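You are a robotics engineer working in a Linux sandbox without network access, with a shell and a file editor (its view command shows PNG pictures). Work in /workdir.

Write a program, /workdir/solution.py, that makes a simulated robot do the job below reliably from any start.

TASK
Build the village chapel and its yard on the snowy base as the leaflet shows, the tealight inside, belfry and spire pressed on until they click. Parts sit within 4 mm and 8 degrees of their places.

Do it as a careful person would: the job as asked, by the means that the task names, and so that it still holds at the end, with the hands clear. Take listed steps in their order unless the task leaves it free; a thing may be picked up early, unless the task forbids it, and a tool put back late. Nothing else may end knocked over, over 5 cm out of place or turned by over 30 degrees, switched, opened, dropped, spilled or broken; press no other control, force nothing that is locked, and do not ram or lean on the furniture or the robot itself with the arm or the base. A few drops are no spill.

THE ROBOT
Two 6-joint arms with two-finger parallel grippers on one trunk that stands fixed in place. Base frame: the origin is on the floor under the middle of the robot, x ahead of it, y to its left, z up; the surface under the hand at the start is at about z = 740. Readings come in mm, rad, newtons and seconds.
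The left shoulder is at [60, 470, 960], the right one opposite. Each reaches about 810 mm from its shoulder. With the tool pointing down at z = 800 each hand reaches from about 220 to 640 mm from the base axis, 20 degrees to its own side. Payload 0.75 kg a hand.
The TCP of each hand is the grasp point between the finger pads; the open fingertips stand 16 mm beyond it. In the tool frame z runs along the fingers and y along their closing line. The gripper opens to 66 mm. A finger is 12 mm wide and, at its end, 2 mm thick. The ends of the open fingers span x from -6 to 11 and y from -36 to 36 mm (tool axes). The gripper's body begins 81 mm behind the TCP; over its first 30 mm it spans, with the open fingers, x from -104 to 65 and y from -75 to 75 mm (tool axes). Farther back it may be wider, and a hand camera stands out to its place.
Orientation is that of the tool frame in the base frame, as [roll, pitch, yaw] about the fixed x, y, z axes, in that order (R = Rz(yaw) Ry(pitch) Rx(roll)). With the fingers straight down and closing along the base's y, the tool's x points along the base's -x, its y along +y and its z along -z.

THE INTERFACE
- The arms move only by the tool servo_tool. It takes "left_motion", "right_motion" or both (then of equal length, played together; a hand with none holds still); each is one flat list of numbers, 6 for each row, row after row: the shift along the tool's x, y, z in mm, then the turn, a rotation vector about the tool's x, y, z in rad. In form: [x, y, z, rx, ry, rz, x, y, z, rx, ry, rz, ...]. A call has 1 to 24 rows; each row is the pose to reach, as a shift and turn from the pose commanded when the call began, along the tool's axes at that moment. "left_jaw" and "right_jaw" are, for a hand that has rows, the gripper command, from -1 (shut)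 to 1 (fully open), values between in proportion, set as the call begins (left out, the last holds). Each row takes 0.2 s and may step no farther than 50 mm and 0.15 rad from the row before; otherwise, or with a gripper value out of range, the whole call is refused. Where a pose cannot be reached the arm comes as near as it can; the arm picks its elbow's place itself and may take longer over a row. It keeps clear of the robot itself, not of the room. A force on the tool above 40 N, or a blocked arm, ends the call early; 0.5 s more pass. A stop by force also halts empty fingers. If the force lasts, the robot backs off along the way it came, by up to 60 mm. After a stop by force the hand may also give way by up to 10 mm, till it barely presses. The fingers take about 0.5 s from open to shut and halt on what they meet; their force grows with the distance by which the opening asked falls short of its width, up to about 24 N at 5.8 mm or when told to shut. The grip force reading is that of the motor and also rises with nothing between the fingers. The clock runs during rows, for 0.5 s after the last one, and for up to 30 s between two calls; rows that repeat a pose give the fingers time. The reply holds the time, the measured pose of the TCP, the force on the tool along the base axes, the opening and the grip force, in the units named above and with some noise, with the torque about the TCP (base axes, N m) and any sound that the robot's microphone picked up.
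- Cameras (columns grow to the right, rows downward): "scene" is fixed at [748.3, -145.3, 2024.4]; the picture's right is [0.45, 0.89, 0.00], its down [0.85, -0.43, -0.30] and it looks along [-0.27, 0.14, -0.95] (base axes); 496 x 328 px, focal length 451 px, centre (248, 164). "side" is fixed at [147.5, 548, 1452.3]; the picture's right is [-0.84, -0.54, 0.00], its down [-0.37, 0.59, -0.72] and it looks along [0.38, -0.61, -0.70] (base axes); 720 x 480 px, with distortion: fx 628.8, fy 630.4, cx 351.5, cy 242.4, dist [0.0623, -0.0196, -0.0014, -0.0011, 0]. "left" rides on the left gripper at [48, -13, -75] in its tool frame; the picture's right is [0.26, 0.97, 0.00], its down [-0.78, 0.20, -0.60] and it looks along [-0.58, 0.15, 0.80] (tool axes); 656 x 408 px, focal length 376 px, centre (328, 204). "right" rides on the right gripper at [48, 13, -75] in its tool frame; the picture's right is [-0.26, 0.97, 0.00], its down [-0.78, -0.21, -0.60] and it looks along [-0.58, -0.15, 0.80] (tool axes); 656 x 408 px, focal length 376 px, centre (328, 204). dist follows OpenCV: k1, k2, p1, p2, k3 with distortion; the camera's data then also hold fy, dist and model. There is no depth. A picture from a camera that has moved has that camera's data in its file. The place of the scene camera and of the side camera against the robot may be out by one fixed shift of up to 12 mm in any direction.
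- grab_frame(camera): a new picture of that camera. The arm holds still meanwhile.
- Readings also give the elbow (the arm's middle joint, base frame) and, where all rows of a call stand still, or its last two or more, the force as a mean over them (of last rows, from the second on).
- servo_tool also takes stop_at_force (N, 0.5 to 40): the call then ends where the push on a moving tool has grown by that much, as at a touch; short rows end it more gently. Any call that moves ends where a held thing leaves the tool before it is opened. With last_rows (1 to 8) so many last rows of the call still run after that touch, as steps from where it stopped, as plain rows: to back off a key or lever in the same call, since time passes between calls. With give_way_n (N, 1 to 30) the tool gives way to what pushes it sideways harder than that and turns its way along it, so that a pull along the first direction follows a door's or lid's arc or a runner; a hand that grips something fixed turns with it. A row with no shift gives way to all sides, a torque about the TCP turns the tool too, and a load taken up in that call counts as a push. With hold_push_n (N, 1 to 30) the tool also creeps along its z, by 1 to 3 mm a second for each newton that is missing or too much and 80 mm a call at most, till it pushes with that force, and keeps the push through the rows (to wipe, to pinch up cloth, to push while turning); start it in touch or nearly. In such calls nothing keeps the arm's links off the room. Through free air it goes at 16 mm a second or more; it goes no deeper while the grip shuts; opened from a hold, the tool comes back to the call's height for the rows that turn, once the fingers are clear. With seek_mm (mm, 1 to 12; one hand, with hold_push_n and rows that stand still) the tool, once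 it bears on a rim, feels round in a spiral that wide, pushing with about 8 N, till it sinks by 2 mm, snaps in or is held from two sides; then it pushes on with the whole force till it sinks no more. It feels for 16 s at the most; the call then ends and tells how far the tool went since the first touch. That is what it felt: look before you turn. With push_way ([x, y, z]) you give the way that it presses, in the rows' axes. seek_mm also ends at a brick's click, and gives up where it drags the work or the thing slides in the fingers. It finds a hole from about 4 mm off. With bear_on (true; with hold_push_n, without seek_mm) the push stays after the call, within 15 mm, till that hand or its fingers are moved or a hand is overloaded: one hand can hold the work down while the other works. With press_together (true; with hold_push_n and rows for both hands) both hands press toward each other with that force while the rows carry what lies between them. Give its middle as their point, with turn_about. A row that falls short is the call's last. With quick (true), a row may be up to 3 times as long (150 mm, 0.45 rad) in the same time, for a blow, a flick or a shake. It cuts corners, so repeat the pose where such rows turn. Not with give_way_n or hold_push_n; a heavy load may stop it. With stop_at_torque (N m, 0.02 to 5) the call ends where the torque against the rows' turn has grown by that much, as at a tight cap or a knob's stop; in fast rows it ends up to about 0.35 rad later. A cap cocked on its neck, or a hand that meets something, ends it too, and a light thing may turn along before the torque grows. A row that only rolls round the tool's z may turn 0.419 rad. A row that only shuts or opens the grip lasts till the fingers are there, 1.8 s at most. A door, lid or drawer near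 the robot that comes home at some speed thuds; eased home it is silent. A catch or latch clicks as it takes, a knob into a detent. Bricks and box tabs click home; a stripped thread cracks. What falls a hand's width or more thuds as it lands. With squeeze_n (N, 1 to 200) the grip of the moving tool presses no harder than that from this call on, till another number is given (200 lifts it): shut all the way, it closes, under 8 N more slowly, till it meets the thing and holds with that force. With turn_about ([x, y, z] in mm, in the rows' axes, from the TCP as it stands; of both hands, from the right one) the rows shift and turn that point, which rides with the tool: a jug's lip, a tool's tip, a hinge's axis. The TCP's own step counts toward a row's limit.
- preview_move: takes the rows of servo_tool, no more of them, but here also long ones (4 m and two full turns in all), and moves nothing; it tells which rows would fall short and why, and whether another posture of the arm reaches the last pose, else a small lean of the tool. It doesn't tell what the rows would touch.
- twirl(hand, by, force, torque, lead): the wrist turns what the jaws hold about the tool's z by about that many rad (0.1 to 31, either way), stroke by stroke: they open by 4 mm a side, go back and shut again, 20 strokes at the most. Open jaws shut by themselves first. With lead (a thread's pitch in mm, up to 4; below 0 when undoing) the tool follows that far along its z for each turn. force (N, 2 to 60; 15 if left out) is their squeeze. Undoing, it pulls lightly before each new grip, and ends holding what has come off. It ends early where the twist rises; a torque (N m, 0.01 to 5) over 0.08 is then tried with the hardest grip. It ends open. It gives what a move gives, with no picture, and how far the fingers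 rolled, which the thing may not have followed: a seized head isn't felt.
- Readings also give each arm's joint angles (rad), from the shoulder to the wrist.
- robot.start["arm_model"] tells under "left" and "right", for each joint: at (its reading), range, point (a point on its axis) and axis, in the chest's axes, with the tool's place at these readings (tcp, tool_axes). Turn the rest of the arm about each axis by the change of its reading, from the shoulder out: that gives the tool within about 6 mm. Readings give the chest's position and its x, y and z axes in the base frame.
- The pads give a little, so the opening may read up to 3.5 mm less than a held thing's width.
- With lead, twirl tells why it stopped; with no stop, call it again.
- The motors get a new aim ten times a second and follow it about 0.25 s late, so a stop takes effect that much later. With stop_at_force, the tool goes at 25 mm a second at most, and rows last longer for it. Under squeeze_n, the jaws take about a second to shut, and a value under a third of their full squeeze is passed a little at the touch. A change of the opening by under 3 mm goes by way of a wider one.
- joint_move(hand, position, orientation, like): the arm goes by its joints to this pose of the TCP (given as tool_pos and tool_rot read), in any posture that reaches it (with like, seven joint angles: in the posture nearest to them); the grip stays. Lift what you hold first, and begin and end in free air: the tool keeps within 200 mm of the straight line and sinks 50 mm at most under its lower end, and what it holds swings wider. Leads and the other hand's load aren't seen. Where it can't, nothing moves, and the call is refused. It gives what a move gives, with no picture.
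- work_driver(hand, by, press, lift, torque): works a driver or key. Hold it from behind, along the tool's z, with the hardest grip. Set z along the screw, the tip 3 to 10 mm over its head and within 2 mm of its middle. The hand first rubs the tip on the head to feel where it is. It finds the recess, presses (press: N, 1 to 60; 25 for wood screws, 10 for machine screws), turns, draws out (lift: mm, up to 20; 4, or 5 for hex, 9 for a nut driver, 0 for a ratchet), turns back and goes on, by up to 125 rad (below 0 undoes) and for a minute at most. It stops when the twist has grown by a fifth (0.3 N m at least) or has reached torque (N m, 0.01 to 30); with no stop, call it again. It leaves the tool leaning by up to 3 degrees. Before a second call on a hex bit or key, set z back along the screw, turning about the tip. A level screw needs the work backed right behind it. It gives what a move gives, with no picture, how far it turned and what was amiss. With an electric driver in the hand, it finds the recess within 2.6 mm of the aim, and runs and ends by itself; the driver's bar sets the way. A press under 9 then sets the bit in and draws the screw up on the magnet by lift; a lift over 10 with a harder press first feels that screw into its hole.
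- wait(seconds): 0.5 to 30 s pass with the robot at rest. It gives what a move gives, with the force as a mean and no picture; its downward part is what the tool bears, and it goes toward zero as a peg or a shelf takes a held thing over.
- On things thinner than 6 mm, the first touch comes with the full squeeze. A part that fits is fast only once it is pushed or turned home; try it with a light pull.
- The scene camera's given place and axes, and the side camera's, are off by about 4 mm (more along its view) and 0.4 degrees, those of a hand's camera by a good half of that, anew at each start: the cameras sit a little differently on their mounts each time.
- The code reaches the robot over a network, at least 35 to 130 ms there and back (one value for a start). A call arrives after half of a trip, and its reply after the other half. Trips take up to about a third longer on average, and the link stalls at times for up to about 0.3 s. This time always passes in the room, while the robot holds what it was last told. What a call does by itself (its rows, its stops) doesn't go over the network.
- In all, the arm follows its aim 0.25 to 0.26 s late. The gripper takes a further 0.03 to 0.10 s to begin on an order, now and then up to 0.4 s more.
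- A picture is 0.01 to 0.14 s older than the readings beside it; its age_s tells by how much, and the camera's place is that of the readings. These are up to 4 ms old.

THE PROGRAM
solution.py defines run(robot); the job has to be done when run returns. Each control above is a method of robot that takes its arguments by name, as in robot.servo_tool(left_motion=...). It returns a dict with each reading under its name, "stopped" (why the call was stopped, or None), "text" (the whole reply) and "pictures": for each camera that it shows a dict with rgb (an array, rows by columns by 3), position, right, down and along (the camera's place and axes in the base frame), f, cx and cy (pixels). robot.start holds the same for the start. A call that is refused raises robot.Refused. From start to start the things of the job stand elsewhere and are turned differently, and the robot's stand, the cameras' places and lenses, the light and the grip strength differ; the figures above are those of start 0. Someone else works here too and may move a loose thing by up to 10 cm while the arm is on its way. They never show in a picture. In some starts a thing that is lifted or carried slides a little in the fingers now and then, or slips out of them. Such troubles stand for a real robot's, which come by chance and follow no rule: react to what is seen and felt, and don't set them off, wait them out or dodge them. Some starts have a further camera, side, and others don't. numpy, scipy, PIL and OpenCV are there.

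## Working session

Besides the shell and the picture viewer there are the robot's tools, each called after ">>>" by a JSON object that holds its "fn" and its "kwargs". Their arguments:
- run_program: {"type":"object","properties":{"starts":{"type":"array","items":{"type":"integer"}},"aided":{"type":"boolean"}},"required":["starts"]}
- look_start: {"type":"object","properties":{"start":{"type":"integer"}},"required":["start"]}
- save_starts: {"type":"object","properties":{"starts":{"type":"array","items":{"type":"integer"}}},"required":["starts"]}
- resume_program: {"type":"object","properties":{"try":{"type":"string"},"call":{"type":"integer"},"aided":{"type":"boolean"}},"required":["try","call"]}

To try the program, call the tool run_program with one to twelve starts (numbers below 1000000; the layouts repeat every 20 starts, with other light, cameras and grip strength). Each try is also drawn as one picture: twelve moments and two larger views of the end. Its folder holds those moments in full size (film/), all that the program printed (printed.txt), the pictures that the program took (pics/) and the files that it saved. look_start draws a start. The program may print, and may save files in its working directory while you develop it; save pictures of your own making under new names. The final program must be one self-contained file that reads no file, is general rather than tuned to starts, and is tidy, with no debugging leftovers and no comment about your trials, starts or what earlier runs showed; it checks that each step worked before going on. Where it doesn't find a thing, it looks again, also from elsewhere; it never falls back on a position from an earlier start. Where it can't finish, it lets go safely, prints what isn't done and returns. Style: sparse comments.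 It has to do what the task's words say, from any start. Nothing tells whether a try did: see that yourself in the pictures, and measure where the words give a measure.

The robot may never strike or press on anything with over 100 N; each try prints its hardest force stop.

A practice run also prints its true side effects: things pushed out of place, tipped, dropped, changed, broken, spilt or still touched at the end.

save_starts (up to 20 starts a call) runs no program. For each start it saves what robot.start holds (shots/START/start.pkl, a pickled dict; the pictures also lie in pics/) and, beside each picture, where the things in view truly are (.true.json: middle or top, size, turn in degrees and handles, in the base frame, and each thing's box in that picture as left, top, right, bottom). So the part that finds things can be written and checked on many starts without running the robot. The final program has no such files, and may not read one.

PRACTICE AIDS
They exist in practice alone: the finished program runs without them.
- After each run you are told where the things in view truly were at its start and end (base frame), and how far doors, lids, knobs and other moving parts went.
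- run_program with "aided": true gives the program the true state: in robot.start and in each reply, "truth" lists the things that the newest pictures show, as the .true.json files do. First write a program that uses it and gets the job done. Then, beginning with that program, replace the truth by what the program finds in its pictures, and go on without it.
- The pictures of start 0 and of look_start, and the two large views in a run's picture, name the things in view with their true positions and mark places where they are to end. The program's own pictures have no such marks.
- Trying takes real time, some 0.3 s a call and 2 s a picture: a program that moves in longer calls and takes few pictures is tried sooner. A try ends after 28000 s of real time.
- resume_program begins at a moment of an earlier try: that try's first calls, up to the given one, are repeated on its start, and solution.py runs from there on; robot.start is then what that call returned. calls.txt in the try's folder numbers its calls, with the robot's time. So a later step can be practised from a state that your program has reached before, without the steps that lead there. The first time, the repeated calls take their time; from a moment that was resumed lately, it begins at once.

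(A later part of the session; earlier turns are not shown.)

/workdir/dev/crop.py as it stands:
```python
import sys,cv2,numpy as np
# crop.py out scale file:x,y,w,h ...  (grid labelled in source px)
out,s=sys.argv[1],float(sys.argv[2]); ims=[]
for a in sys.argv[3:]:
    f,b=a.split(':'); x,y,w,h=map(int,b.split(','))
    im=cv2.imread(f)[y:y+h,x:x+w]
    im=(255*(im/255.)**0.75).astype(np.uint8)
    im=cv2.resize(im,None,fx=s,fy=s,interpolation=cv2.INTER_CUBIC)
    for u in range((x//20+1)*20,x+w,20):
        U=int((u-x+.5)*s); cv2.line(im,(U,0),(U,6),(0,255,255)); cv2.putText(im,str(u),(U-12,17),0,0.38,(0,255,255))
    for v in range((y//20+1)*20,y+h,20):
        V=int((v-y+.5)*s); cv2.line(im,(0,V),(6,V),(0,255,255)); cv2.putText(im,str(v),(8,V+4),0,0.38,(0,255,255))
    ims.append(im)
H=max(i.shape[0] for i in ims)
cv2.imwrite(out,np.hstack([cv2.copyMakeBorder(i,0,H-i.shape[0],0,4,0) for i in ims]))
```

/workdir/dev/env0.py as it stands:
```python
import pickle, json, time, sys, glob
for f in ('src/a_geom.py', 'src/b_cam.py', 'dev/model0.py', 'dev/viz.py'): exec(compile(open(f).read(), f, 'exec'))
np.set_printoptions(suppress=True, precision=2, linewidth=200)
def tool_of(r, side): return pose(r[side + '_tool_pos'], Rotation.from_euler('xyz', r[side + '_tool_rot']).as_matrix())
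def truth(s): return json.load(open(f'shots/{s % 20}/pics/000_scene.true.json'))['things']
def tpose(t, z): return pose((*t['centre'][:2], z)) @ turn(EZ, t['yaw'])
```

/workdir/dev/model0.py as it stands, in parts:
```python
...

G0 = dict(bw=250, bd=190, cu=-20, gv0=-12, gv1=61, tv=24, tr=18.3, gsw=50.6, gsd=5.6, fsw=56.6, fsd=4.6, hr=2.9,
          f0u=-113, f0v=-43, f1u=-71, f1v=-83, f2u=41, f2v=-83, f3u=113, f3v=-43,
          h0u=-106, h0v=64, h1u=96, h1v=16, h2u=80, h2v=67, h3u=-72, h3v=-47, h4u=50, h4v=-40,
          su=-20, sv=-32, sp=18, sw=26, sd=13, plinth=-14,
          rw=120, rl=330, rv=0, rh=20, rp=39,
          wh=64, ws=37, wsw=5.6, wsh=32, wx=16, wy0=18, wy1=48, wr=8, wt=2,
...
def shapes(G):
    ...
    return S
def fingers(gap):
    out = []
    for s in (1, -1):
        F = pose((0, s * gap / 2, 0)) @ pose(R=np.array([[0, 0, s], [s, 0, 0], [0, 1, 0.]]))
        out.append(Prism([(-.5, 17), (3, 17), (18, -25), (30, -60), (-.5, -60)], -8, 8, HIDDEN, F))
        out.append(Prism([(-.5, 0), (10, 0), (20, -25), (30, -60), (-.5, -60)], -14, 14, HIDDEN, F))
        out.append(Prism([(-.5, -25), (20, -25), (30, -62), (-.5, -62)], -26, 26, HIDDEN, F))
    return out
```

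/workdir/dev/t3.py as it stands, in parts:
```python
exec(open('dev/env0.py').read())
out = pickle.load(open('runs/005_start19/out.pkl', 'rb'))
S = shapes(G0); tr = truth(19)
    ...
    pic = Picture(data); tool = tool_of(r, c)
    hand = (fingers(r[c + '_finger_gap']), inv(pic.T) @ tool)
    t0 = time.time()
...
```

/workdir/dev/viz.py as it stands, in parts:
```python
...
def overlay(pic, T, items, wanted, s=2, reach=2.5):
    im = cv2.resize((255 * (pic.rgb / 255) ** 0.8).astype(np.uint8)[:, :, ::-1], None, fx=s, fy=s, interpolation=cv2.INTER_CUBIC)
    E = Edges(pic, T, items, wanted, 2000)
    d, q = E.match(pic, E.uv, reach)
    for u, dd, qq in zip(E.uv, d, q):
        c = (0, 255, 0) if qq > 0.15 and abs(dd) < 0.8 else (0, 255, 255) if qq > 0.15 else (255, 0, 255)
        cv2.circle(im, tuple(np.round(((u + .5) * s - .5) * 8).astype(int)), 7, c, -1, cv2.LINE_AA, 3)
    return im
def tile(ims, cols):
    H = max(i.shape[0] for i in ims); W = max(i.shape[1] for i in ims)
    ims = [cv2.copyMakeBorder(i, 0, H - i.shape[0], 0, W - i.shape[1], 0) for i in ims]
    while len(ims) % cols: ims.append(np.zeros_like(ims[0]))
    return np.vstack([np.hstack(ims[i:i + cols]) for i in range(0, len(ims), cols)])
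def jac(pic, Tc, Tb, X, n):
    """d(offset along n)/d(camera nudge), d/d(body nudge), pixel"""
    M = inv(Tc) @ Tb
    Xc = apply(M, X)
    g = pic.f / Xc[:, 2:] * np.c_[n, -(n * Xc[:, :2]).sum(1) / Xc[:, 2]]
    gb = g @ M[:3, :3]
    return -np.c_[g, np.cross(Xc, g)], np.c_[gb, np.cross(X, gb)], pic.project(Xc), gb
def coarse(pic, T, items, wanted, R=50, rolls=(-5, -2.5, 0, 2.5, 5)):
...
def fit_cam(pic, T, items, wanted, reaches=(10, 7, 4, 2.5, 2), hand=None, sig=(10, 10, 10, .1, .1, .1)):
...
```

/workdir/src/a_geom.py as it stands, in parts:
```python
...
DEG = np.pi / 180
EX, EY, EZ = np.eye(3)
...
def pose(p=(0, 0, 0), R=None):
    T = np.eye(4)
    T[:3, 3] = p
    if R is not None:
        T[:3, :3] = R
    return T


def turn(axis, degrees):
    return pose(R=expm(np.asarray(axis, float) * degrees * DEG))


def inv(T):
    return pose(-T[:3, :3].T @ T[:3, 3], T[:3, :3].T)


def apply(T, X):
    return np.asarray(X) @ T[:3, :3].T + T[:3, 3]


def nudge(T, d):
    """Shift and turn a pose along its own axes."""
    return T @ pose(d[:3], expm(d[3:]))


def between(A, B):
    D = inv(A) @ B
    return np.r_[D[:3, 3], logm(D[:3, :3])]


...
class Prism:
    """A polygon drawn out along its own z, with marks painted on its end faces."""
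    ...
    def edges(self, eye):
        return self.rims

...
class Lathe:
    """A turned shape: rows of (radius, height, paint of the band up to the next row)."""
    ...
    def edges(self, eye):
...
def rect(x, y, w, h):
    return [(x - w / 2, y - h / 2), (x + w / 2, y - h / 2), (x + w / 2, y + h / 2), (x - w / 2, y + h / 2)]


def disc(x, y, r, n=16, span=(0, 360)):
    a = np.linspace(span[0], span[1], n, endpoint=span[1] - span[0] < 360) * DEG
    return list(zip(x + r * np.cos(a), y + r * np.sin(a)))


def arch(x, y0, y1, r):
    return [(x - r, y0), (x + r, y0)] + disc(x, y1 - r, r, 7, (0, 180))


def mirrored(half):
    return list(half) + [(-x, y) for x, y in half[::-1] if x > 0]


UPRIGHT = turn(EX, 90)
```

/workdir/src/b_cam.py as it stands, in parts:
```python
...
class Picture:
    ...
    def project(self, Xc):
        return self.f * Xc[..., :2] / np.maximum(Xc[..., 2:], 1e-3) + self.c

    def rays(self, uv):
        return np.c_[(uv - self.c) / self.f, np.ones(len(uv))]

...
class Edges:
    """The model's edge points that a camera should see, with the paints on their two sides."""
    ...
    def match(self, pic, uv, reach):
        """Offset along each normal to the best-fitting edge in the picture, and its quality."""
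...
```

View /workdir/view/a.png

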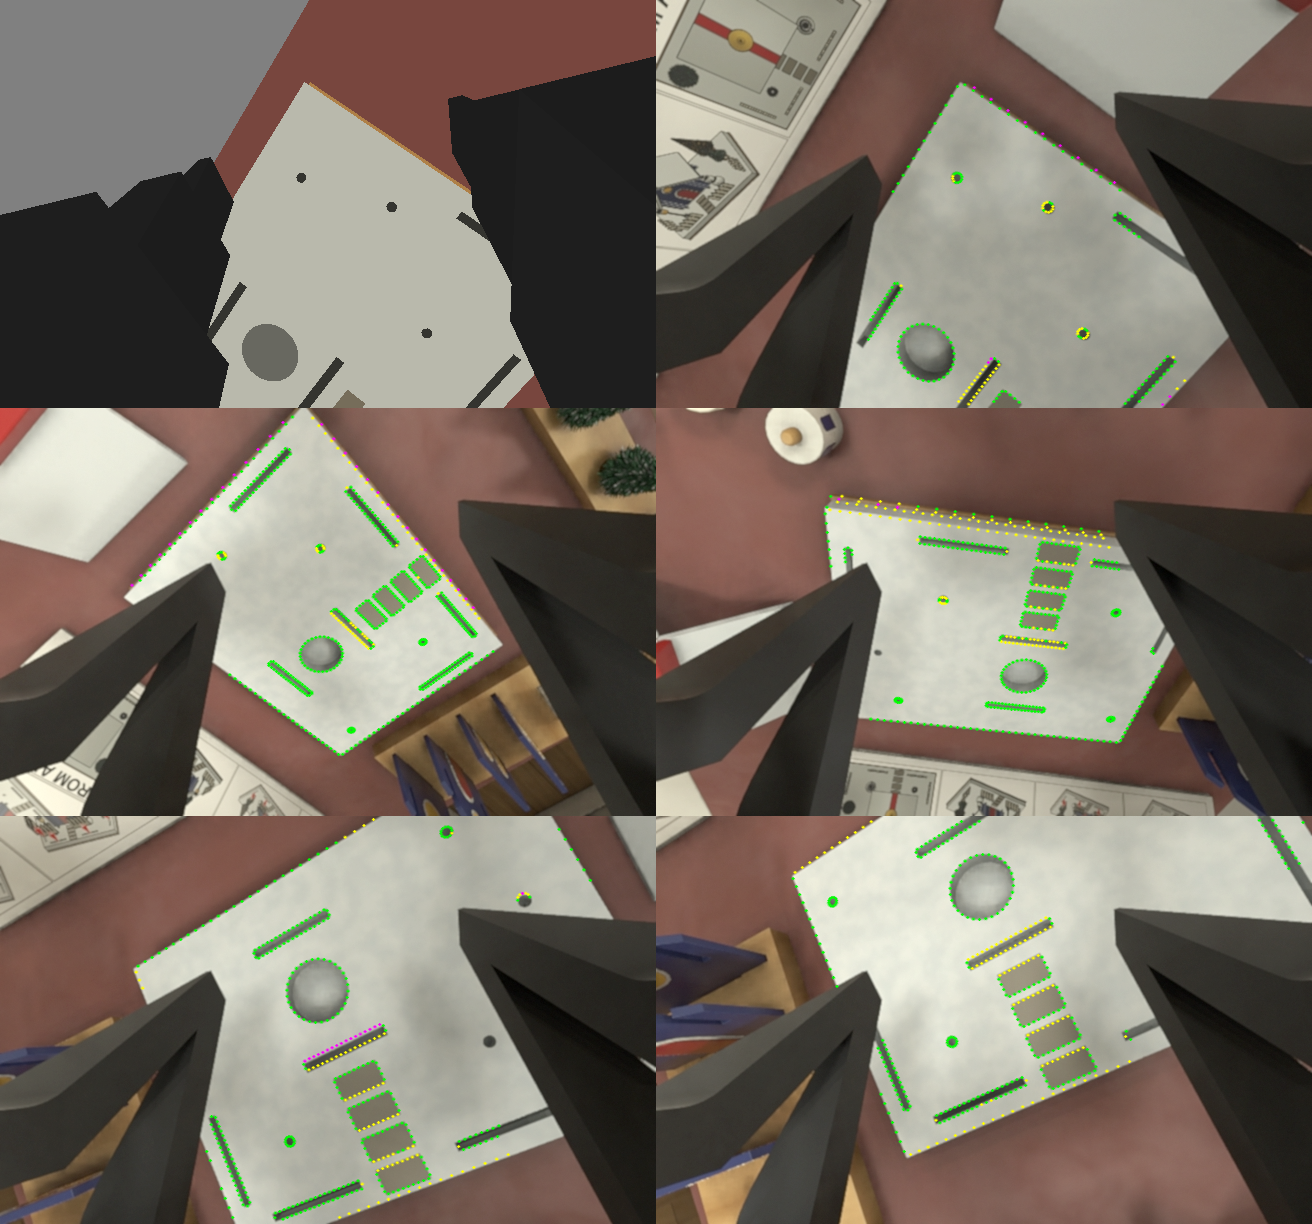

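```bash
cd /workdir; cat >> dev/viz.py <<'E'
def raw_edges(items, wanted, T):
    X = []
    for i in wanted:
        for s in items[i][0]: X.append(apply(s.frame, s.edges(apply(inv(items[i][1] @ s.frame), T[:3, 3]))[0]))
    return np.vstack(X)
def bundle(views, bodies, G, free, reaches=(4, 3, 2, 2), gsig=5, show=True, crease=.3):
    """views: dicts pic,T,hand,bodies(list of keys seen),wanted(keys). bodies: key -> dict(shape,T,sig)"""
    bk = [k for k, b in bodies.items() if b.get('sig') is not None]
    for b in bodies.values(): b.setdefault('T0', b['T'])
    for v in views: v.setdefault('T0', v['T'])
    Gs = dict(G)
    nG, nB, nV = len(free), len(bk), len(views); N = nG + 6 * nB + 6 * nV
    for reach in reaches:
        S = shapes(G); eps = 0.004
        Sd = [shapes({**G, k: G[k] + eps}) for k in free]
        Js, rs, qs = [], [], []
        for vi, v in enumerate(views):
            mk = lambda S: [(S[bodies[k]['shape']], bodies[k]['T']) for k in v['bodies']] + ([(v['hand'][0], v['T'] @ v['hand'][1])] if v.get('hand') else [])
            items = mk(S); wanted = [v['bodies'].index(k) for k in v['wanted']]
            pic = v['pic']; E = Edges(pic, v['T'], items, wanted, 700)
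            d, q = E.match(pic, E.uv, reach)
            J = np.zeros((len(d), N)); gb = np.zeros((len(d), 3))
            for i in wanted:
                k = E.owner == i
                jc, jb, _, gb[k] = jac(pic, v['T'], items[i][1], E.X[k], E.n[k])
                J[k, nG + 6 * nB + 6 * vi:nG + 6 * nB + 6 * vi + 6] = jc
                if v['bodies'][i] in bk:
                    o = nG + 6 * bk.index(v['bodies'][i]); J[k, o:o + 6] = jb
            X0 = raw_edges(items, wanted, v['T'])
            for gi in range(nG):
                X1 = raw_edges(mk(Sd[gi]), wanted, v['T'])
                if X1.shape == X0.shape: J[:, gi] = ((X1 - X0)[E.index] * gb).sum(1) / eps
            Js.append(J); rs.append(d); qs.append(q * (q > .1) * np.where(E.crease, crease, 1))
            v['stat'] = (np.mean((q > .15) & (abs(d) < 1)) if len(d) else 0, len(d))
        J, r, q = np.vstack(Js), np.concatenate(rs), np.concatenate(qs)
        pw = np.r_[np.full(nG, gsig ** -2.), np.ravel([np.array(bodies[k]['sig'], float) ** -2 for k in bk]), np.tile(np.array([15, 15, 15, .1, .1, .1]) ** -2, nV)]
        p0 = np.r_[[Gs[k] - G[k] for k in free], np.ravel([between(bodies[k]['T'], bodies[k]['T0']) for k in bk]), np.ravel([between(v['T'], v['T0']) for v in views])]
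        x = np.zeros(N)
        for it in range(5):
            w = q / (1 + ((r - J @ x) / (0.35 * reach)) ** 2) ** 2
            H = J.T * w @ J + np.diag(pw)
            x = np.linalg.solve(H, J.T * w @ r + pw * p0)
        for i, k in enumerate(free): G[k] += x[i]
        for i, k in enumerate(bk): bodies[k]['T'] = nudge(bodies[k]['T'], x[nG + 6 * i:nG + 6 * i + 6])
        for i, v in enumerate(views): v['T'] = nudge(v['T'], x[nG + 6 * nB + 6 * i:nG + 6 * nB + 6 * i + 6])
    sd = np.sqrt(np.diag(np.linalg.inv(H)))
    if show:
        print('rms', np.sqrt((w * (r - J @ x) ** 2).sum() / w.sum()).round(3), [(round(v['stat'][0], 2), v['stat'][1]) for v in views])
        print(', '.join(f'{k}={G[k]:.2f}' + ('?' if sd[i] > .5 else '') for i, k in enumerate(free)))
def vitems(v, bodies, G):
    S = shapes(G)
    return [(S[bodies[k]['shape']], bodies[k]['T']) for k in v['bodies']] + ([(v['hand'][0], v['T'] @ v['hand'][1])] if v.get('hand') else [])
def vshow(v, bodies, G, s=1):
    return overlay(v['pic'], v['T'], vitems(v, bodies, G), [v['bodies'].index(k) for k in v['wanted']], s)
def rectify(pic, T, plane, x0, x1, y0, y1, s=6, grid=10):
    xs, ys = np.arange(x0, x1, 1 / s), np.arange(y1, y0, -1 / s)
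    P = np.stack([*np.meshgrid(xs, ys), np.zeros((len(ys), len(xs)))], -1)
    uv = pic.project(apply(inv(T) @ plane, P)).astype(np.float32)
    im = cv2.remap((255 * (pic.rgb / 255) ** .75).astype(np.uint8)[:, :, ::-1], uv[..., 0], uv[..., 1], cv2.INTER_CUBIC)
    ov = im.copy()
    for x in range(-200, 200, grid):
        if x0 < x < x1: X = int(round((x - x0) * s)); cv2.line(ov, (X, 14), (X, len(ys)), (0, 255, 255)); cv2.putText(im, str(x), (X - 10, 11), 0, .38, (0, 255, 255)); cv2.putText(ov, str(x), (X - 10, 11), 0, .38, (0, 255, 255))
        if y0 < x < y1: Y = int(round((y1 - x) * s)); cv2.line(ov, (26, Y), (len(xs), Y), (0, 255, 255)); cv2.putText(im, str(x), (0, Y + 4), 0, .38, (0, 255, 255)); cv2.putText(ov, str(x), (0, Y + 4), 0, .38, (0, 255, 255))
    return cv2.addWeighted(im, .7, ov, .3, 0)
def mkview(o, bodies_, wanted):
    tag, c, data, rl, rr = o; r = rl if c == 'left' else rr
    pic = Picture(data)
    return dict(tag=tag, pic=pic, T=pic.T, hand=(fingers(r[c + '_finger_gap']), inv(pic.T) @ tool_of(r, c)), bodies=list(bodies_), wanted=list(wanted), r=r, side=c)
E
cat > dev/t4.py <<'E'
exec(open('dev/env0.py').read())
out = pickle.load(open('runs/005_start19/out.pkl', 'rb'))
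G = dict(G0); S = shapes(G); tr = truth(19)
bodies = {'base': dict(shape='base', T=tpose(tr[0], 760))}
views = [mkview(o, ['base'], ['base']) for o in out[:8]]
for v in views:
    items = vitems(v, bodies, G)[:1]
    T, sc = coarse(v['pic'], v['T'], items, [0]); v['T'] = fit_cam(v['pic'], T, items, [0], hand=v['hand'])[0]
free = [k for k in list(G)[:list(G).index('rw')] if k not in ('bw',)]
bundle(views, bodies, G, free, (4, 3, 3, 2, 2))
# rack views
names = ['base', 'tea', 'door', 'window', 'wall0', 'wall1', 'roof', 'f0', 'f1', 'f2', 'f3']
for n, t in zip(names, tr):
    if n[0] in 'dwf': bodies[n] = dict(shape={'f': 'fence'}.get(n[0], n.rstrip('01')), T=tpose(t, 746.3))
ks = [k for k in bodies]
ims = []
for i in (25, 26, 29, 33):
    v = mkview(out[i], ks, ks); items = vitems(v, bodies, G)[:-1]
    T, sc = coarse(v['pic'], v['T'], items, range(len(items))); v['T'], *st = fit_cam(v['pic'], T, items, range(len(items)), hand=v['hand']); print(st)
    k = {25: 'door', 26: 'window', 29: 'wall0', 33: 'f0'}[i]
    ims.append(rectify(v['pic'], v['T'], bodies[k]['T'] @ UPRIGHT @ pose((0, 0, 2.5)), -60, 60, 0, 120) if i != 33 else rectify(v['pic'], v['T'], bodies[k]['T'] @ UPRIGHT @ pose((0, 0, 2)), -36, 36, -10, 50, 10, 5))
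cv2.imwrite('view/a.png', tile(ims, 2))
E
python3 dev/t4.py
```

```text
rms 0.143 [(np.float64(0.99), 548), (np.float64(0.95), 550), (np.float64(0.94), 471), (np.float64(0.97), 588), (np.float64(1.0), 388), (np.float64(1.0), 364), (np.float64(1.0), 267), (np.float64(0.96), 208)]
bd=190.17, cu=-19.75, gv0=-12.08, gv1=61.79, tv=24.85, tr=18.29, gsw=50.19, gsd=5.28, fsw=56.13, fsd=4.27, hr=2.94, f0u=-112.59, f0v=-42.06, f1u=-71.65, f1v=-81.89, f2u=40.03, f2v=-81.91, f3u=112.81, f3v=-41.99, h0u=-105.59, h0v=64.78, h1u=95.88, h1v=15.89, h2u=79.91, h2v=67.76, h3u=-71.67, h3v=-45.98, h4u=49.98, h4v=-40.01, su=-19.87, sv=-30.96, sp=17.97, sw=25.76, sd=13.75, plinth=-14.05
[np.float64(0.589242053789731), np.float64(0.42445648876019276), np.int64(409)]
[np.float64(0.647887323943662), np.float64(0.32689185172275764), np.int64(639)]
[np.float64(0.42178770949720673), np.float64(0.4023869721465935), np.int64(358)]
[np.float64(0.5702702702702702), np.float64(0.34383777940498694), np.int64(370)]
```

View /workdir/view/a.png

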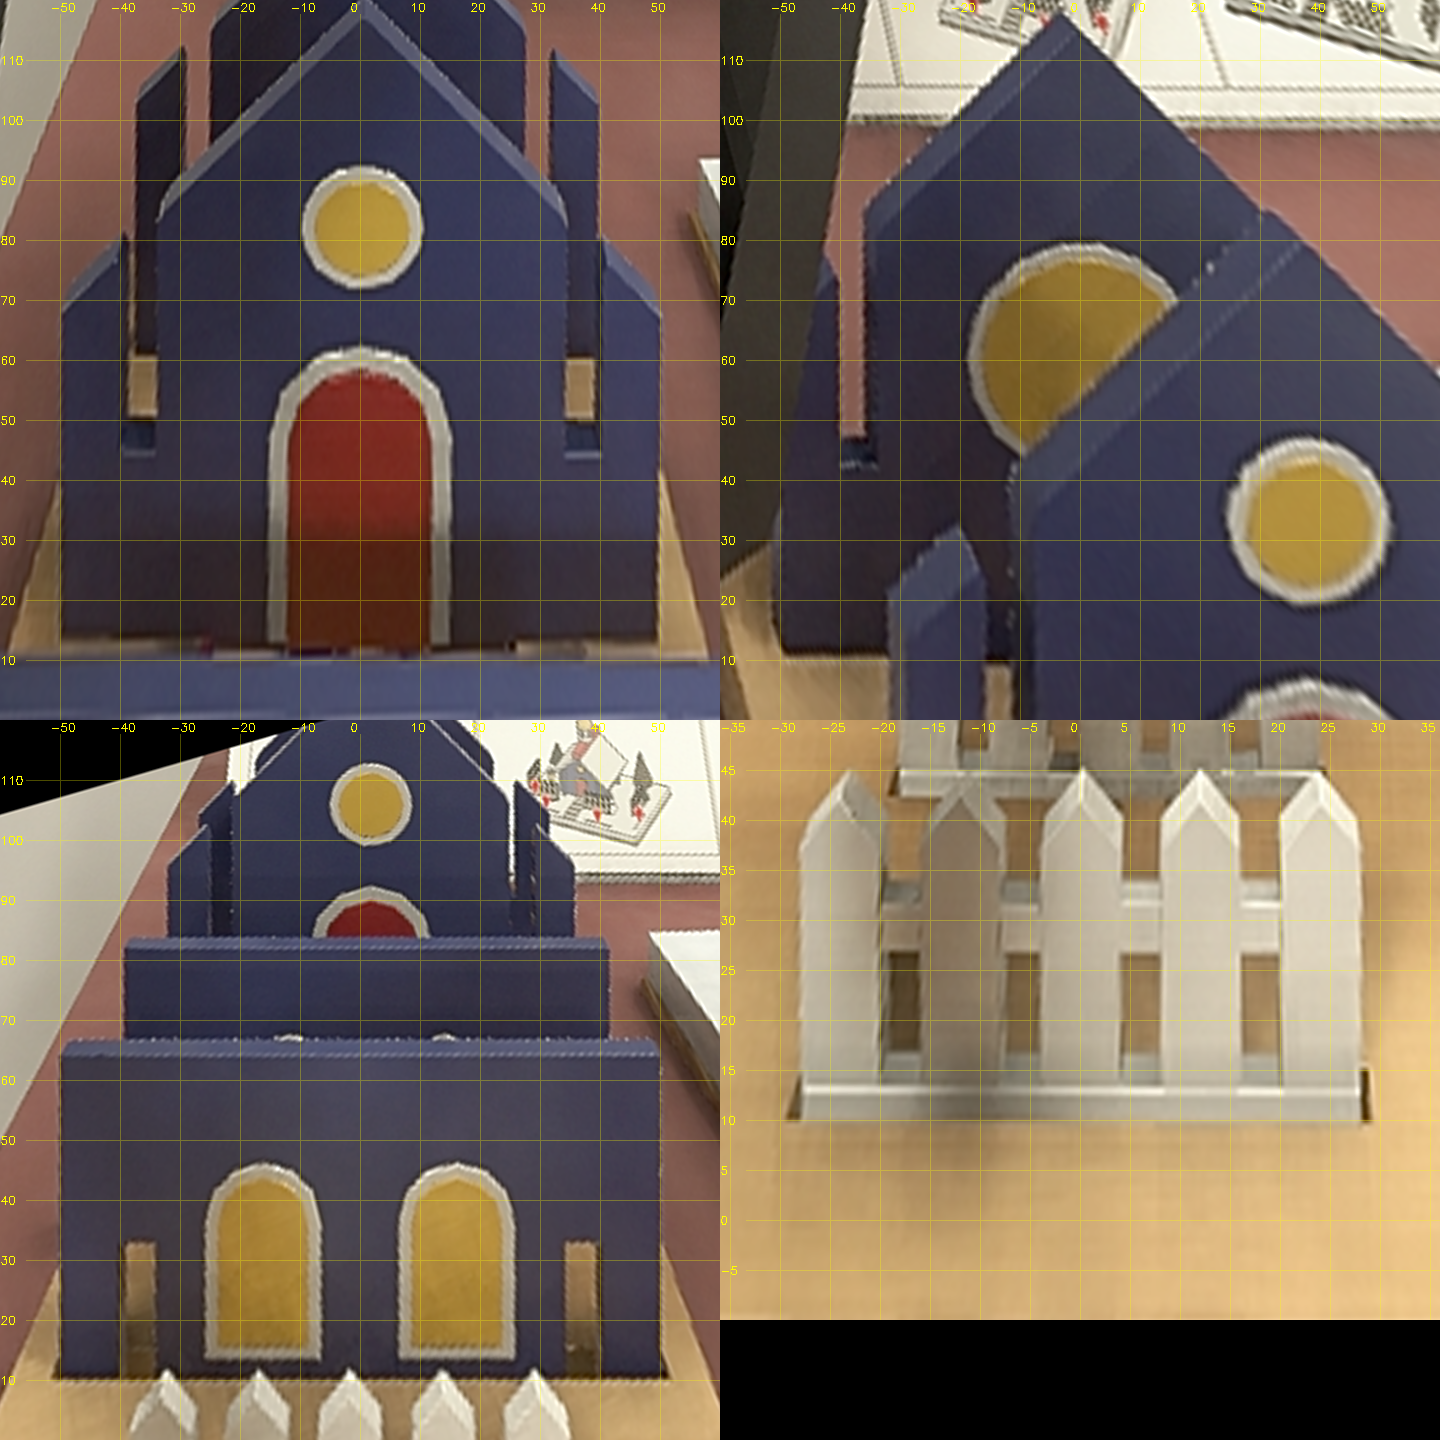

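```bash
cd /workdir; V=runs/005_start19/v; python3 dev/crop.py view/a1.png 3.4 $(ls $V/17*):200,40,180,270 $(ls $V/18*):230,130,260,200; python3 dev/crop.py view/a2.png 3.2 $(ls $V/35*):150,110,220,150 $(ls $V/20*):250,150,260,170;  python3 dev/crop.py view/a3.png 3 $(ls $V/09*):220,100,250,260 $(ls $V/12*):220,60,250,210; python3 -c "
import cv2,numpy as np
a=[cv2.imread(f'view/a{i}.png')[::-1,::-1] for i in (1,2,3)]
W=max(i.shape[1] for i in a)
cv2.imwrite('view/a.png',np.vstack([cv2.copyMakeBorder(i,0,0,0,W-i.shape[1],0) for i in a[:2]]))
cv2.imwrite('view/b.png',a[2])"
```

```text
(no output)
```

View /workdir/view/a.png

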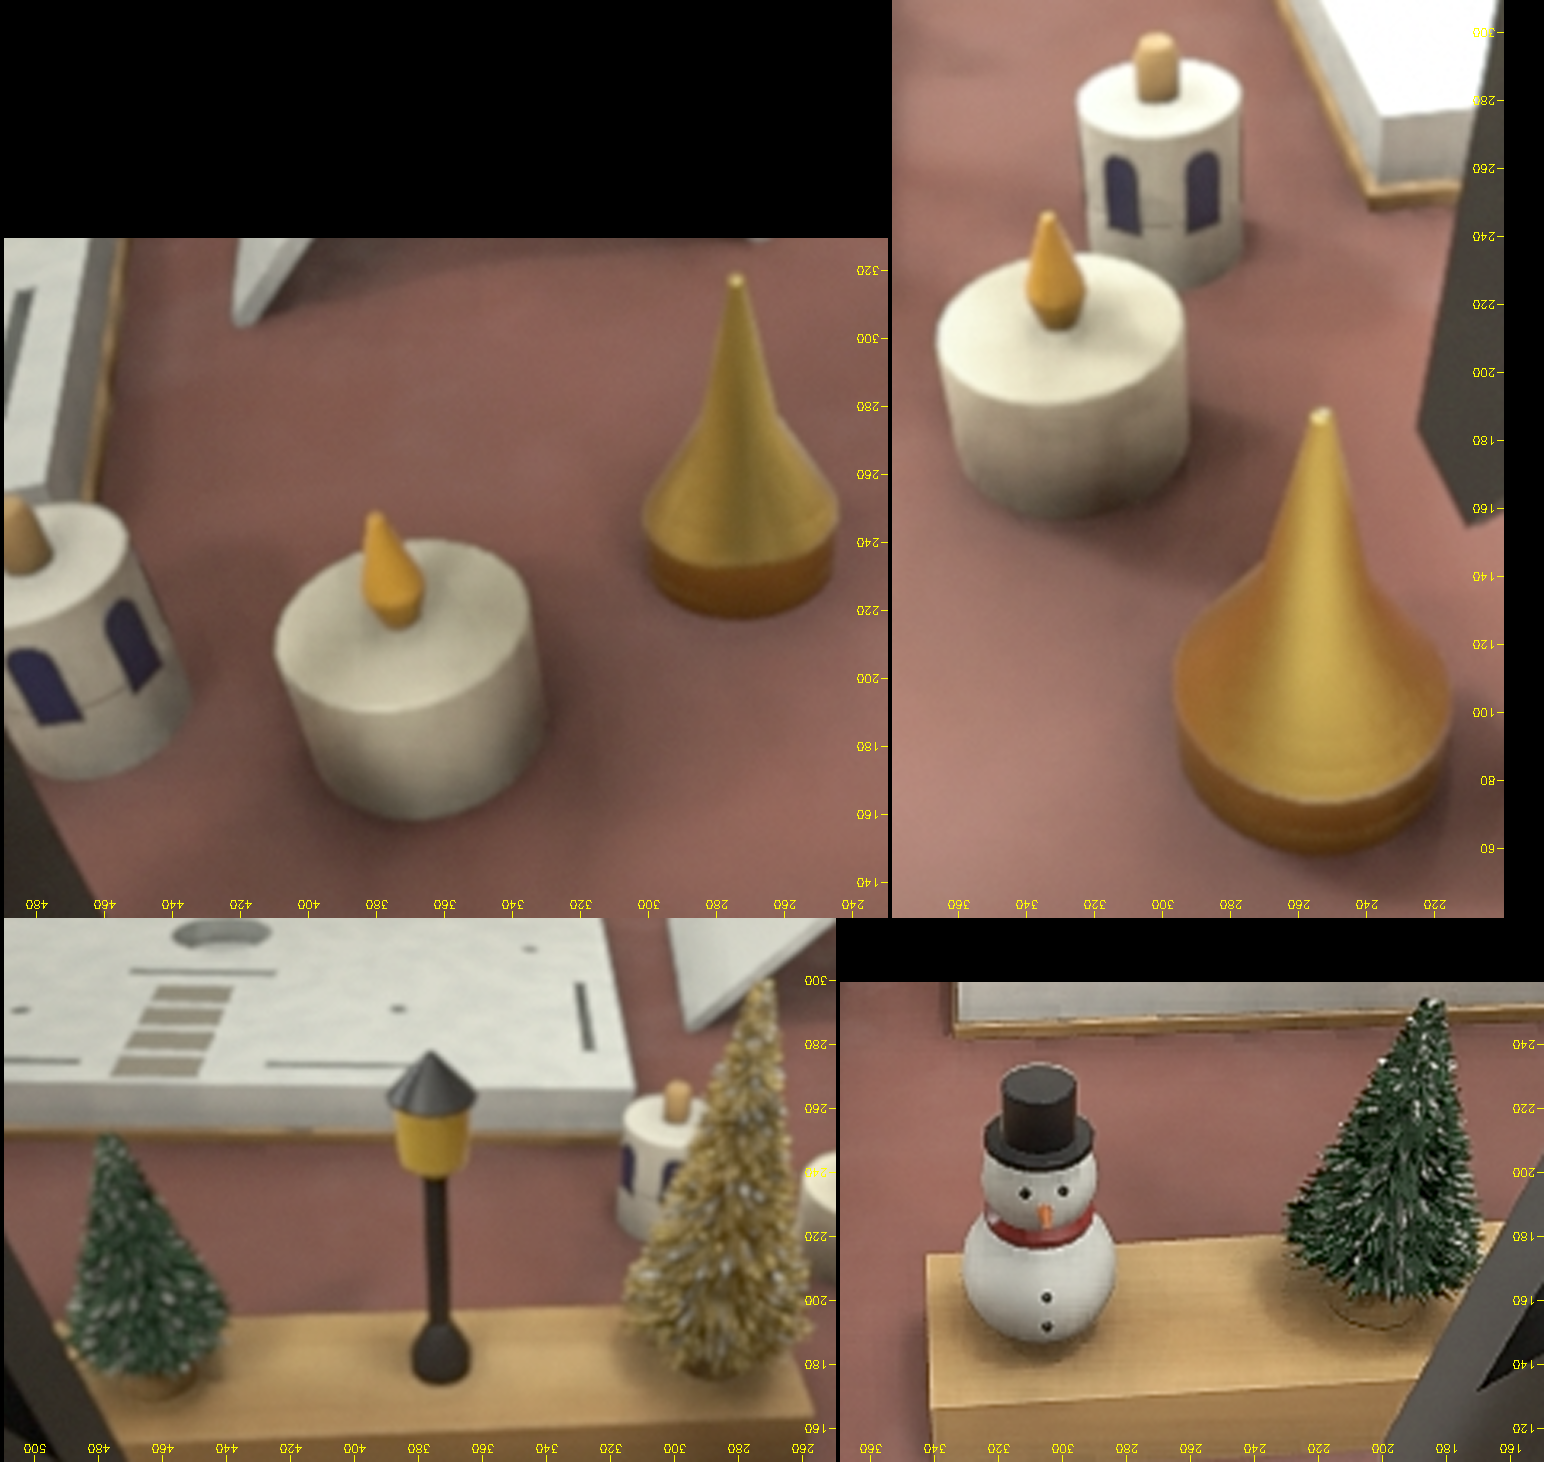

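View /workdir/view/b.png

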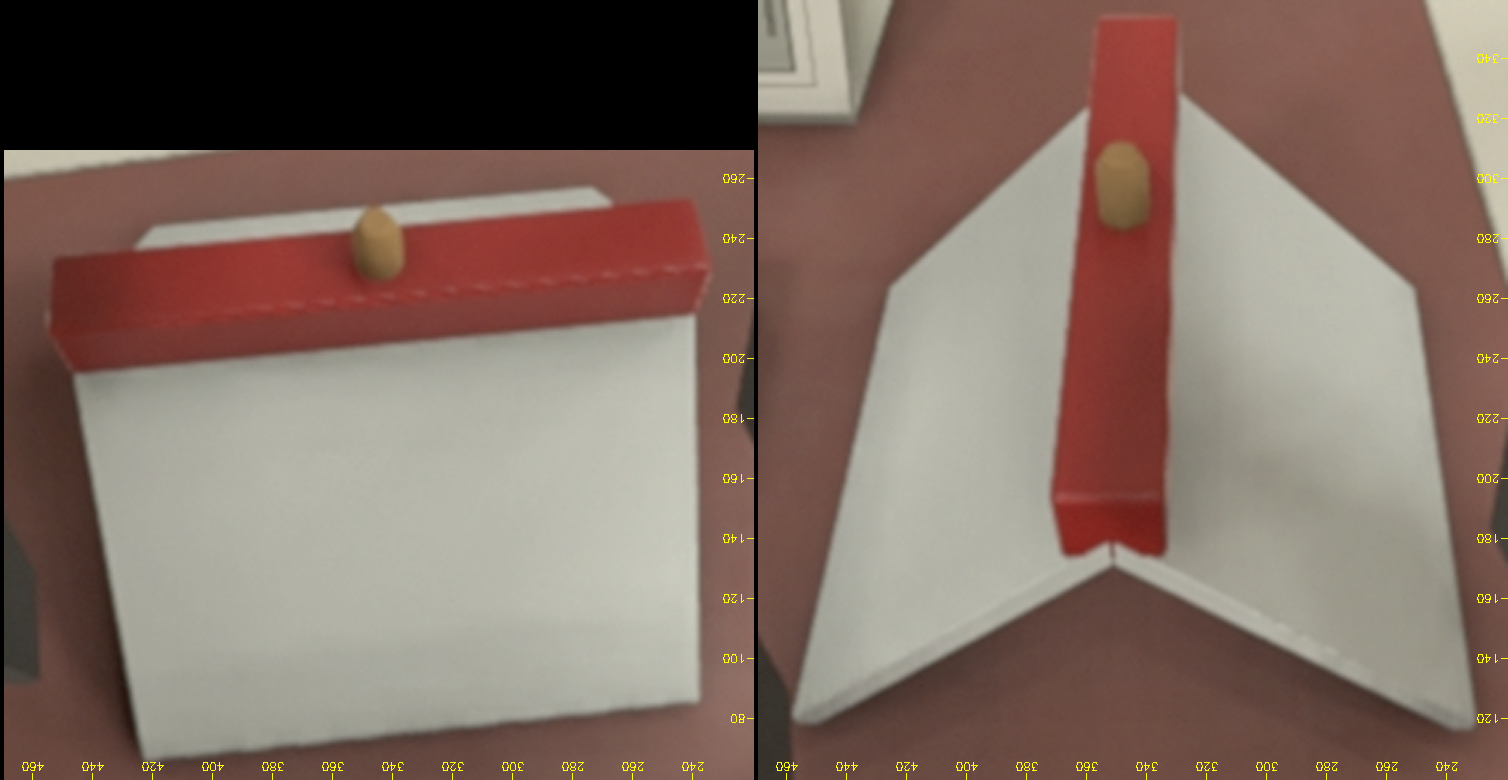

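```bash
cd /workdir; python3 - <<'E'
s=open('dev/model0.py').read()
a=s.index('G0 = dict'); b=s.index('def fingers')
new='''G0 = dict(bw=250, bd=190, cu=-20, gv0=-12, gv1=62, tv=25, tr=18.3, gsw=50.6, gsd=5.6, fsw=56.6, fsd=4.6, hr=3.1,
          f0u=-113, f0v=-42, f1u=-72, f1v=-82, f2u=40, f2v=-82, f3u=113, f3v=-42,
          h0u=-106, h0v=65, h1u=96, h1v=16, h2u=80, h2v=68, h3u=-72, h3v=-46, h4u=50, h4v=-40,
          su=-20, sv=-31, sp=18, sw=26, sd=14, plinth=-14,
          rw=116, r0=-160, r1=160, stw=40, stl=280,
          ws=37, wsw=5.6, wsh=32.5, wx=16, wy0=14, wy1=45.5, wr=9.5, wt=2,
          ga=115.5, gs=68.5, gsl=43, gw=5.6, tab=10, dy1=61, dr=15, dt=3.4, oy=81.5, orr=10, py=61, pr=18.5,
          fp=12, fw=8, fs=36, fr0=26.5, fr1=31, fb=12.3,
          ra=60, rx=61, rt=4.5, rgw=7, rgt=77, rgb=62, pgr=4, pgh=12, pgt=2.5, pgc=3,
          th=24, tf0=2.2, tf1=4, tfh=29, 
          br=14, bh=34, sr=15, sh=12, sr1=6, sh1=30, sh2=58, sr2=1.2,
          lf=5.5, lfh=14, lfh1=21, lp=2, lg0=62, lgr0=6, lgr1=7, lg1=77, lcr=9,
          nb=13, nbz=22, nh=9, nhz=40, nbr=8.5, nbh=47, nbh1=49, nhr=5.6, nsz=33, nsr=9,
          t0=19, t1=17, tk=7, tr0=15, tr1=1.5, u0=19, ur0=19, ur1=1.5, peg=2.75,
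          )
class NS:
    def __init__(s, d): s.__dict__.update(d)
def shapes(G):
    g = NS(G); S = {}
    top, both = (1,), (0, 1)
    marks = [(rect(g.cu, v, g.gsw, g.gsd), HOLE, top) for v in (g.gv0, g.gv1)] + [(disc(g.cu, g.tv, g.tr, 32), SHADE, top)]
    marks += [(rect(G[f'f{i}u'], G[f'f{i}v'], *((g.fsd, g.fsw) if i in (0, 3) else (g.fsw, g.fsd))), HOLE, top) for i in range(4)]
    marks += [(disc(G[f'h{i}u'], G[f'h{i}v'], g.hr, 12), HOLE, top) for i in range(5)]
    marks += [(rect(g.su, g.sv - i * g.sp, g.sw, g.sd), STONE, top) for i in range(4)]
    S['base'] = [Prism(rect(0, 0, g.bw, g.bd), g.plinth, 0, SNOW, marks=marks, side=SHADE, step=6), Prism(rect(0, 0, 254, 194), -20, g.plinth, WOOD, step=12)]
    S['rack'] = [Prism(rect(0, (g.r0 + g.r1) / 2, g.rw, g.r1 - g.r0), -16, 0, WOOD, step=6)]
    S['strip'] = [Prism(rect(0, 0, g.stl, g.stw), -16, 0, WOOD, step=5)]
    a, b = g.ws - g.wsw / 2, g.ws + g.wsw / 2
    marks = [(arch(x, g.wy0 + t, g.wy1 - t, g.wr - t), c, both) for x in (-g.wx, g.wx) for t, c in ((0, WHITE), (g.wt, GOLD))]
    S['wall'] = [Prism(mirrored([(a, 0), (a, g.wsh), (b, g.wsh), (b, 0), (50, 0), (50, 64)]), -2.5, 2.5, BLUE, UPRIGHT, marks)]
    a, b = g.ws - g.gw / 2, g.ws + g.gw / 2; y = lambda x: g.ga - (g.ga - g.gs) * x / 50
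    gable = mirrored([(25, 0), (25, g.tab), (50, g.tab), (50, g.gs), (b, y(b)), (b, g.gsl), (a, g.gsl), (a, y(a)), (0, g.ga)])
    S['door'] = [Prism(gable, -2.5, 2.5, BLUE, UPRIGHT, [(arch(0, g.tab, g.dy1, g.dr), WHITE, top), (arch(0, g.tab, g.dy1 - g.dt, g.dr - g.dt), RED, top), (disc(0, g.oy, g.orr), WHITE, both), (disc(0, g.oy, g.orr - g.wt), GOLD, both)])]
    S['window'] = [Prism(gable, -2.5, 2.5, BLUE, UPRIGHT, [(disc(0, g.py, g.pr, 20), WHITE, both), (disc(0, g.py, g.pr - g.wt, 20), GOLD, both)])]
    P = [(-28, 0), (28, 0)]
    for i in (2, 1, 0, -1, -2):
        x = i * g.fp
        P += [(x + g.fw / 2, g.fb)] * (i < 2) + [(x + g.fw / 2, g.fs), (x, 40), (x - g.fw / 2, g.fs)] + [(x - g.fw / 2, g.fb)] * (i > -2)
    S['fence'] = [Prism(P, -2, 2, WHITE, UPRIGHT), Prism(rect(0, (g.fr0 + g.fr1) / 2, 50, g.fr1 - g.fr0), -1.9, 1.9, WHITE, UPRIGHT)]
    k = (g.ga - g.gs) / 50; nx, nz = np.array([k, 1]) / np.hypot(k, 1)
    roof = [(0, g.ra), (g.rx, 0), (g.rx + g.rt * nx, g.rt * nz), (0, g.ra + g.rt / nz), (-g.rx - g.rt * nx, g.rt * nz), (-g.rx, 0)]
    peg = lambda z: [(g.pgr, z, WOOD), (g.pgr, z + g.pgh - g.pgc, WOOD), (g.pgt, z + g.pgh, WOOD), (0, z + g.pgh, WOOD)]
    S['roof'] = [Prism(roof, -56, 56, SNOW, UPRIGHT, side=SNOW, step=4), Prism([(g.rgw, g.rgb), (g.rgw, g.rgt), (-g.rgw, g.rgt), (-g.rgw, g.rgb), (0, g.rgb + 3)], -56, 56, RED, UPRIGHT), Lathe(peg(g.rgt))]
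    S['tea'] = [Lathe([(0, 0, WHITE), (18, 0, WHITE), (18, g.th, WHITE), (g.tf0, g.th, GOLD), (g.tf1, g.tfh, GOLD), (0.8, 42, GOLD), (0, 42, GOLD)])]
    S['belfry'] = [Lathe([(0, 0, WHITE), (g.br, 0, WHITE), (g.br, g.bh, WHITE)] + peg(g.bh))]
    S['spire'] = [Lathe([(0, 0, GOLD), (g.sr, 0, GOLD), (g.sr, g.sh, GOLD), (g.sr1, g.sh1, GOLD), (g.sr2, g.sh2, GOLD), (0, g.sh2, GOLD)])]
    foot = lambda c: [(0, 0, c), (g.peg, 0, c), (g.peg, 10, c)]
    S['lantern'] = [Lathe(foot(BLACK) + [(g.lf, 10, BLACK), (g.lf, g.lfh, BLACK), (g.lp, g.lfh1, BLACK), (g.lp, g.lg0, GOLD), (g.lgr0, g.lg0, GOLD), (g.lgr1, g.lg1, BLACK), (g.lcr, g.lg1, BLACK), (0.3, 87.4, BLACK)])]
    ball = lambda r, z, a0, a1, n: [(r * np.cos(a * DEG), z + r * np.sin(a * DEG), WHITE) for a in np.linspace(a0, a1, n)]
    S['snowman'] = [Lathe(foot(WHITE) + ball(g.nb, g.nbz, -66, 52, 8)[:-1] + [(g.nsr, g.nsz - 1.5, RED), (g.nsr, g.nsz + 1.5, RED)] + ball(g.nh, g.nhz, -30, 40, 5)[:-1] + [(6.5, g.nbh, BLACK), (g.nbr, g.nbh, BLACK), (g.nbr, g.nbh1, BLACK), (g.nhr, g.nbh1, BLACK), (g.nhr, 60.4, BLACK), (0, 60.4, BLACK)])]
    S['tree'] = [Lathe(foot(WOOD) + [(g.tk, 10, WOOD), (g.tk, g.t1, GREEN), (g.tr0, g.t0, GREEN), (g.tr1, 70, GREEN), (0, 70, GREEN)])]
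    S['tall'] = [Lathe(foot(WOOD) + [(g.tk, 10, WOOD), (g.tk, g.t1, TINSEL), (g.ur0, g.u0, TINSEL), (g.ur1, 100, TINSEL), (0, 100, TINSEL)])]
    return S
'''
open('dev/model0.py','w').write(s[:a]+new+s[b:])
E
cat > dev/t5.py <<'E'
exec(open('dev/env0.py').read())
out = pickle.load(open('runs/005_start19/out.pkl', 'rb'))
G = dict(G0); S = shapes(G); tr = truth(19)
names = 'base tea door window wall0 wall1 roof fence0 fence1 fence2 fence3 snowman tree0 tree1 lantern tall'.split()
bodies = {}
for n, t in zip(names, tr):
    z = {'base': 760, 'tea': 740, 'roof': 740}.get(n, 746.2)
    bodies[n] = dict(shape=n.rstrip('0123'), T=tpose(t, z), sig=None if n == 'base' else (1, 1, .2, .01, .01, .02) if z > 741 else (1, 1, .01, .0001, .0001, .02))
m = lambda a, b: (np.array(tr[a]['centre'][:2]) + tr[b]['centre'][:2]) / 2
bodies['rack'] = dict(shape='rack', T=pose((*m(3, 7), 756)) @ turn(EZ, tr[3]['yaw']), sig=(.5, .3, .5, .0001, .0001, .02))
bodies['strip'] = dict(shape='strip', T=pose((*m(11, 15), 756)) @ turn(EZ, tr[11]['yaw']), sig=(.5, .5, .5, .0001, .0001, .02))
ks = list(bodies)
views = [mkview(o, ks, ks) for o in out]
for v in views:
    items = vitems(v, bodies, G)[:-1]
    T, sc = coarse(v['pic'], v['T'], items, range(len(ks))); v['T'], *st = fit_cam(v['pic'], T, items, range(len(ks)), hand=v['hand'], reaches=(10, 8, 6, 4, 3, 2))
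    d = between(v['pic'].T, v['T']); print(v['tag'], round(sc, 2), np.round(st, 2), d[:3], d[3:] / DEG)
def ground(v, uv, z):
    D = v['T'][:3, :3] @ v['pic'].rays(np.array([uv], float))[0]; return v['T'][:3, 3] + D * (z - v['T'][2, 3]) / D[2]
print(ground(views[13], (294, 153), 750), ground(views[13], (478, 232), 784))
for n, p in (('spire', ground(views[13], (294, 153), 750)), ('belfry', ground(views[13], (478, 232), 784))):
    bodies[n] = dict(shape=n, T=pose((p[0], p[1], 740)), sig=(5, 5, .01, .0001, .0001, .0001))
for v in views: v['bodies'] = v['wanted'] = list(bodies)
pickle.dump((views, bodies, G), open('dev/ba.pkl', 'wb'))
cv2.imwrite('view/a.png', tile([vshow(views[i], bodies, G) for i in (9, 12, 17, 18, 20, 35, 24, 33)], 2))
E
python3 dev/t5.py
```

```text
base_-130_85_400 0.14 [  0.87   0.41 898.  ] [9.25 0.23 3.46] [-1.73 -3.34  1.15]
base_-130_60_300 0.21 [  0.77   0.41 652.  ] [-9.62 -0.5  -3.23] [1.89 1.96 2.71]
base_-170_50_300 0.14 [  0.93   0.25 271.  ] [-8.18  5.31  0.  ] [ 3.62 -0.68  2.13]
base_-90_55_300 0.15 [  0.79   0.44 751.  ] [-3.77 -6.43 -2.9 ] [-1.25  1.61  3.14]
base0_30_-130_75_190 0.16 [  0.99   0.22 270.  ] [  7.05 -14.25   3.6 ] [-2.24  0.69  3.91]
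base-50_60_-130_75_190 0.14 [  0.88   0.27 338.  ] [  6.98 -14.43   3.63] [-1.93  0.88  3.87]
base-50_-60_-130_75_190 0.3 [  0.93   0.27 327.  ] [-4.81 -9.98  0.27] [-0.38  2.37  3.36]
base50_-70_-130_75_190 0.31 [  0.95   0.22 242.  ] [  1.57 -13.     3.55] [-1.99  1.46  3.62]
roof_180_85_220 0.13 [  0.79   0.23 242.  ] [-3.86 -9.02  4.49] [-1.71  2.49  2.58]
roof_180_50_200 0.24 [  0.87   0.38 261.  ] [-7.03  3.16 -0.29] [ 3.5  -0.29  2.88]
roof_-90_45_200 0.11 [  0.83   0.37 738.  ] [-3.2  -1.48 -2.22] [-1.73  1.57  2.92]
roof_-135_40_200 0.18 [  0.84   0.45 479.  ] [-2.59 -2.6  -0.7 ] [0.74 0.14 4.5 ]
roof_90_60_200 0.2 [  0.77   0.33 351.  ] [4.96 4.54 2.74] [ 1.08 -4.18 -0.46]
small_180_85_200 0.2 [  0.74   0.29 200.  ] [-7.61  1.66 -3.89] [2.61 2.05 2.32]
small_-90_50_180 0.16 [  0.68   0.45 805.  ] [ 0.03 -4.66 -0.32] [-1.88  0.28  3.74]
small_-135_45_180 0.13 [  0.72   0.37 574.  ] [-2.53 -1.07 -1.72] [ 1.43 -0.03  4.45]
small_0_55_180 0.15 [  0.78   0.37 433.  ] [ 5.31 -5.14  0.89] [-3.37 -2.59  1.11]
tea_-90_40_150 0.14 [  0.62   0.45 759.  ] [ 0.33 -2.06 -1.52] [-1.41 -0.75  3.82]
tea_180_40_150 0.14 [  0.69   0.33 406.  ] [-6.35  5.25  2.34] [ 2.33 -3.74  2.2 ]
lantern_180_80_200 0.16 [  0.62   0.54 331.  ] [-8.27 -1.6  -2.32] [2.32 1.19 1.85]
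lantern_180_35_200 0.11 [  0.71   0.43 810.  ] [-9.44  5.49  4.56] [ 2.54 -3.7   0.95]
lantern_0_50_200 0.1 [  0.66   0.49 322.  ] [  6.1  -10.78  -0.38] [-3.91 -0.17  1.4 ]
snowman_-130_70_200 0.16 [  0.65   0.45 493.  ] [  2.68 -11.76   2.41] [0.13 1.61 3.3 ]
snowman_180_35_180 0.12 [  0.65   0.48 750.  ] [-8.43  6.11  5.96] [ 3.   -2.97  0.3 ]
gable_180_85_220 0.16 [  0.73   0.44 745.  ] [ 0.44  5.82 -3.2 ] [0.91 0.36 2.44]
gable_180_50_200 0.2 [  0.78   0.46 696.  ] [3.14 7.02 0.11] [2.03 0.1  1.5 ]
gable_135_45_200 0.16 [  0.84   0.36 766.  ] [ 6.58  4.54 -0.67] [ 1.92 -1.81  0.12]
gable_90_45_200 0.12 [  0.82   0.39 876.  ] [ 6.98  3.49 -1.96] [ 0.26 -2.67 -0.22]
wall_180_85_220 0.13 [  0.78   0.39 704.  ] [ 5.91  7.22 -4.57] [ 1.96 -1.06  1.17]
wall_180_40_180 0.23 [  0.76   0.57 653.  ] [5.44 3.38 3.01] [0.74 0.31 1.84]
wall_135_40_180 0.13 [  0.74   0.37 636.  ] [6.56 3.73 0.11] [ 2.11 -1.27  0.36]
wall_90_40_200 0.14 [  0.77   0.43 944.  ] [ 6.17  4.92 -1.69] [ 0.33 -2.51 -0.22]
fence_180_85_160 0.13 [  0.77   0.35 165.  ] [ 8.74  5.9  -3.94] [ 1.75 -1.67  0.77]
fence_180_40_150 0.21 [  0.75   0.43 687.  ] [6.47 5.62 4.05] [0.67 0.85 2.13]
fence_135_40_150 0.15 [  0.7    0.45 622.  ] [6.97 1.48 0.32] [ 1.78 -0.84  0.69]
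snowmanL_180_35_150 0.13 [  0.7    0.45 611.  ] [5.9  5.37 6.05] [-0.09  1.1   2.31]
snowmanL_90_40_150 0.25 [  0.68   0.44 702.  ] [ 6.53  0.77 -3.12] [ 1.43 -2.27 -0.34]
[ 392.69 -257.46  750.  ] [ 388.33 -152.8   784.  ]
```

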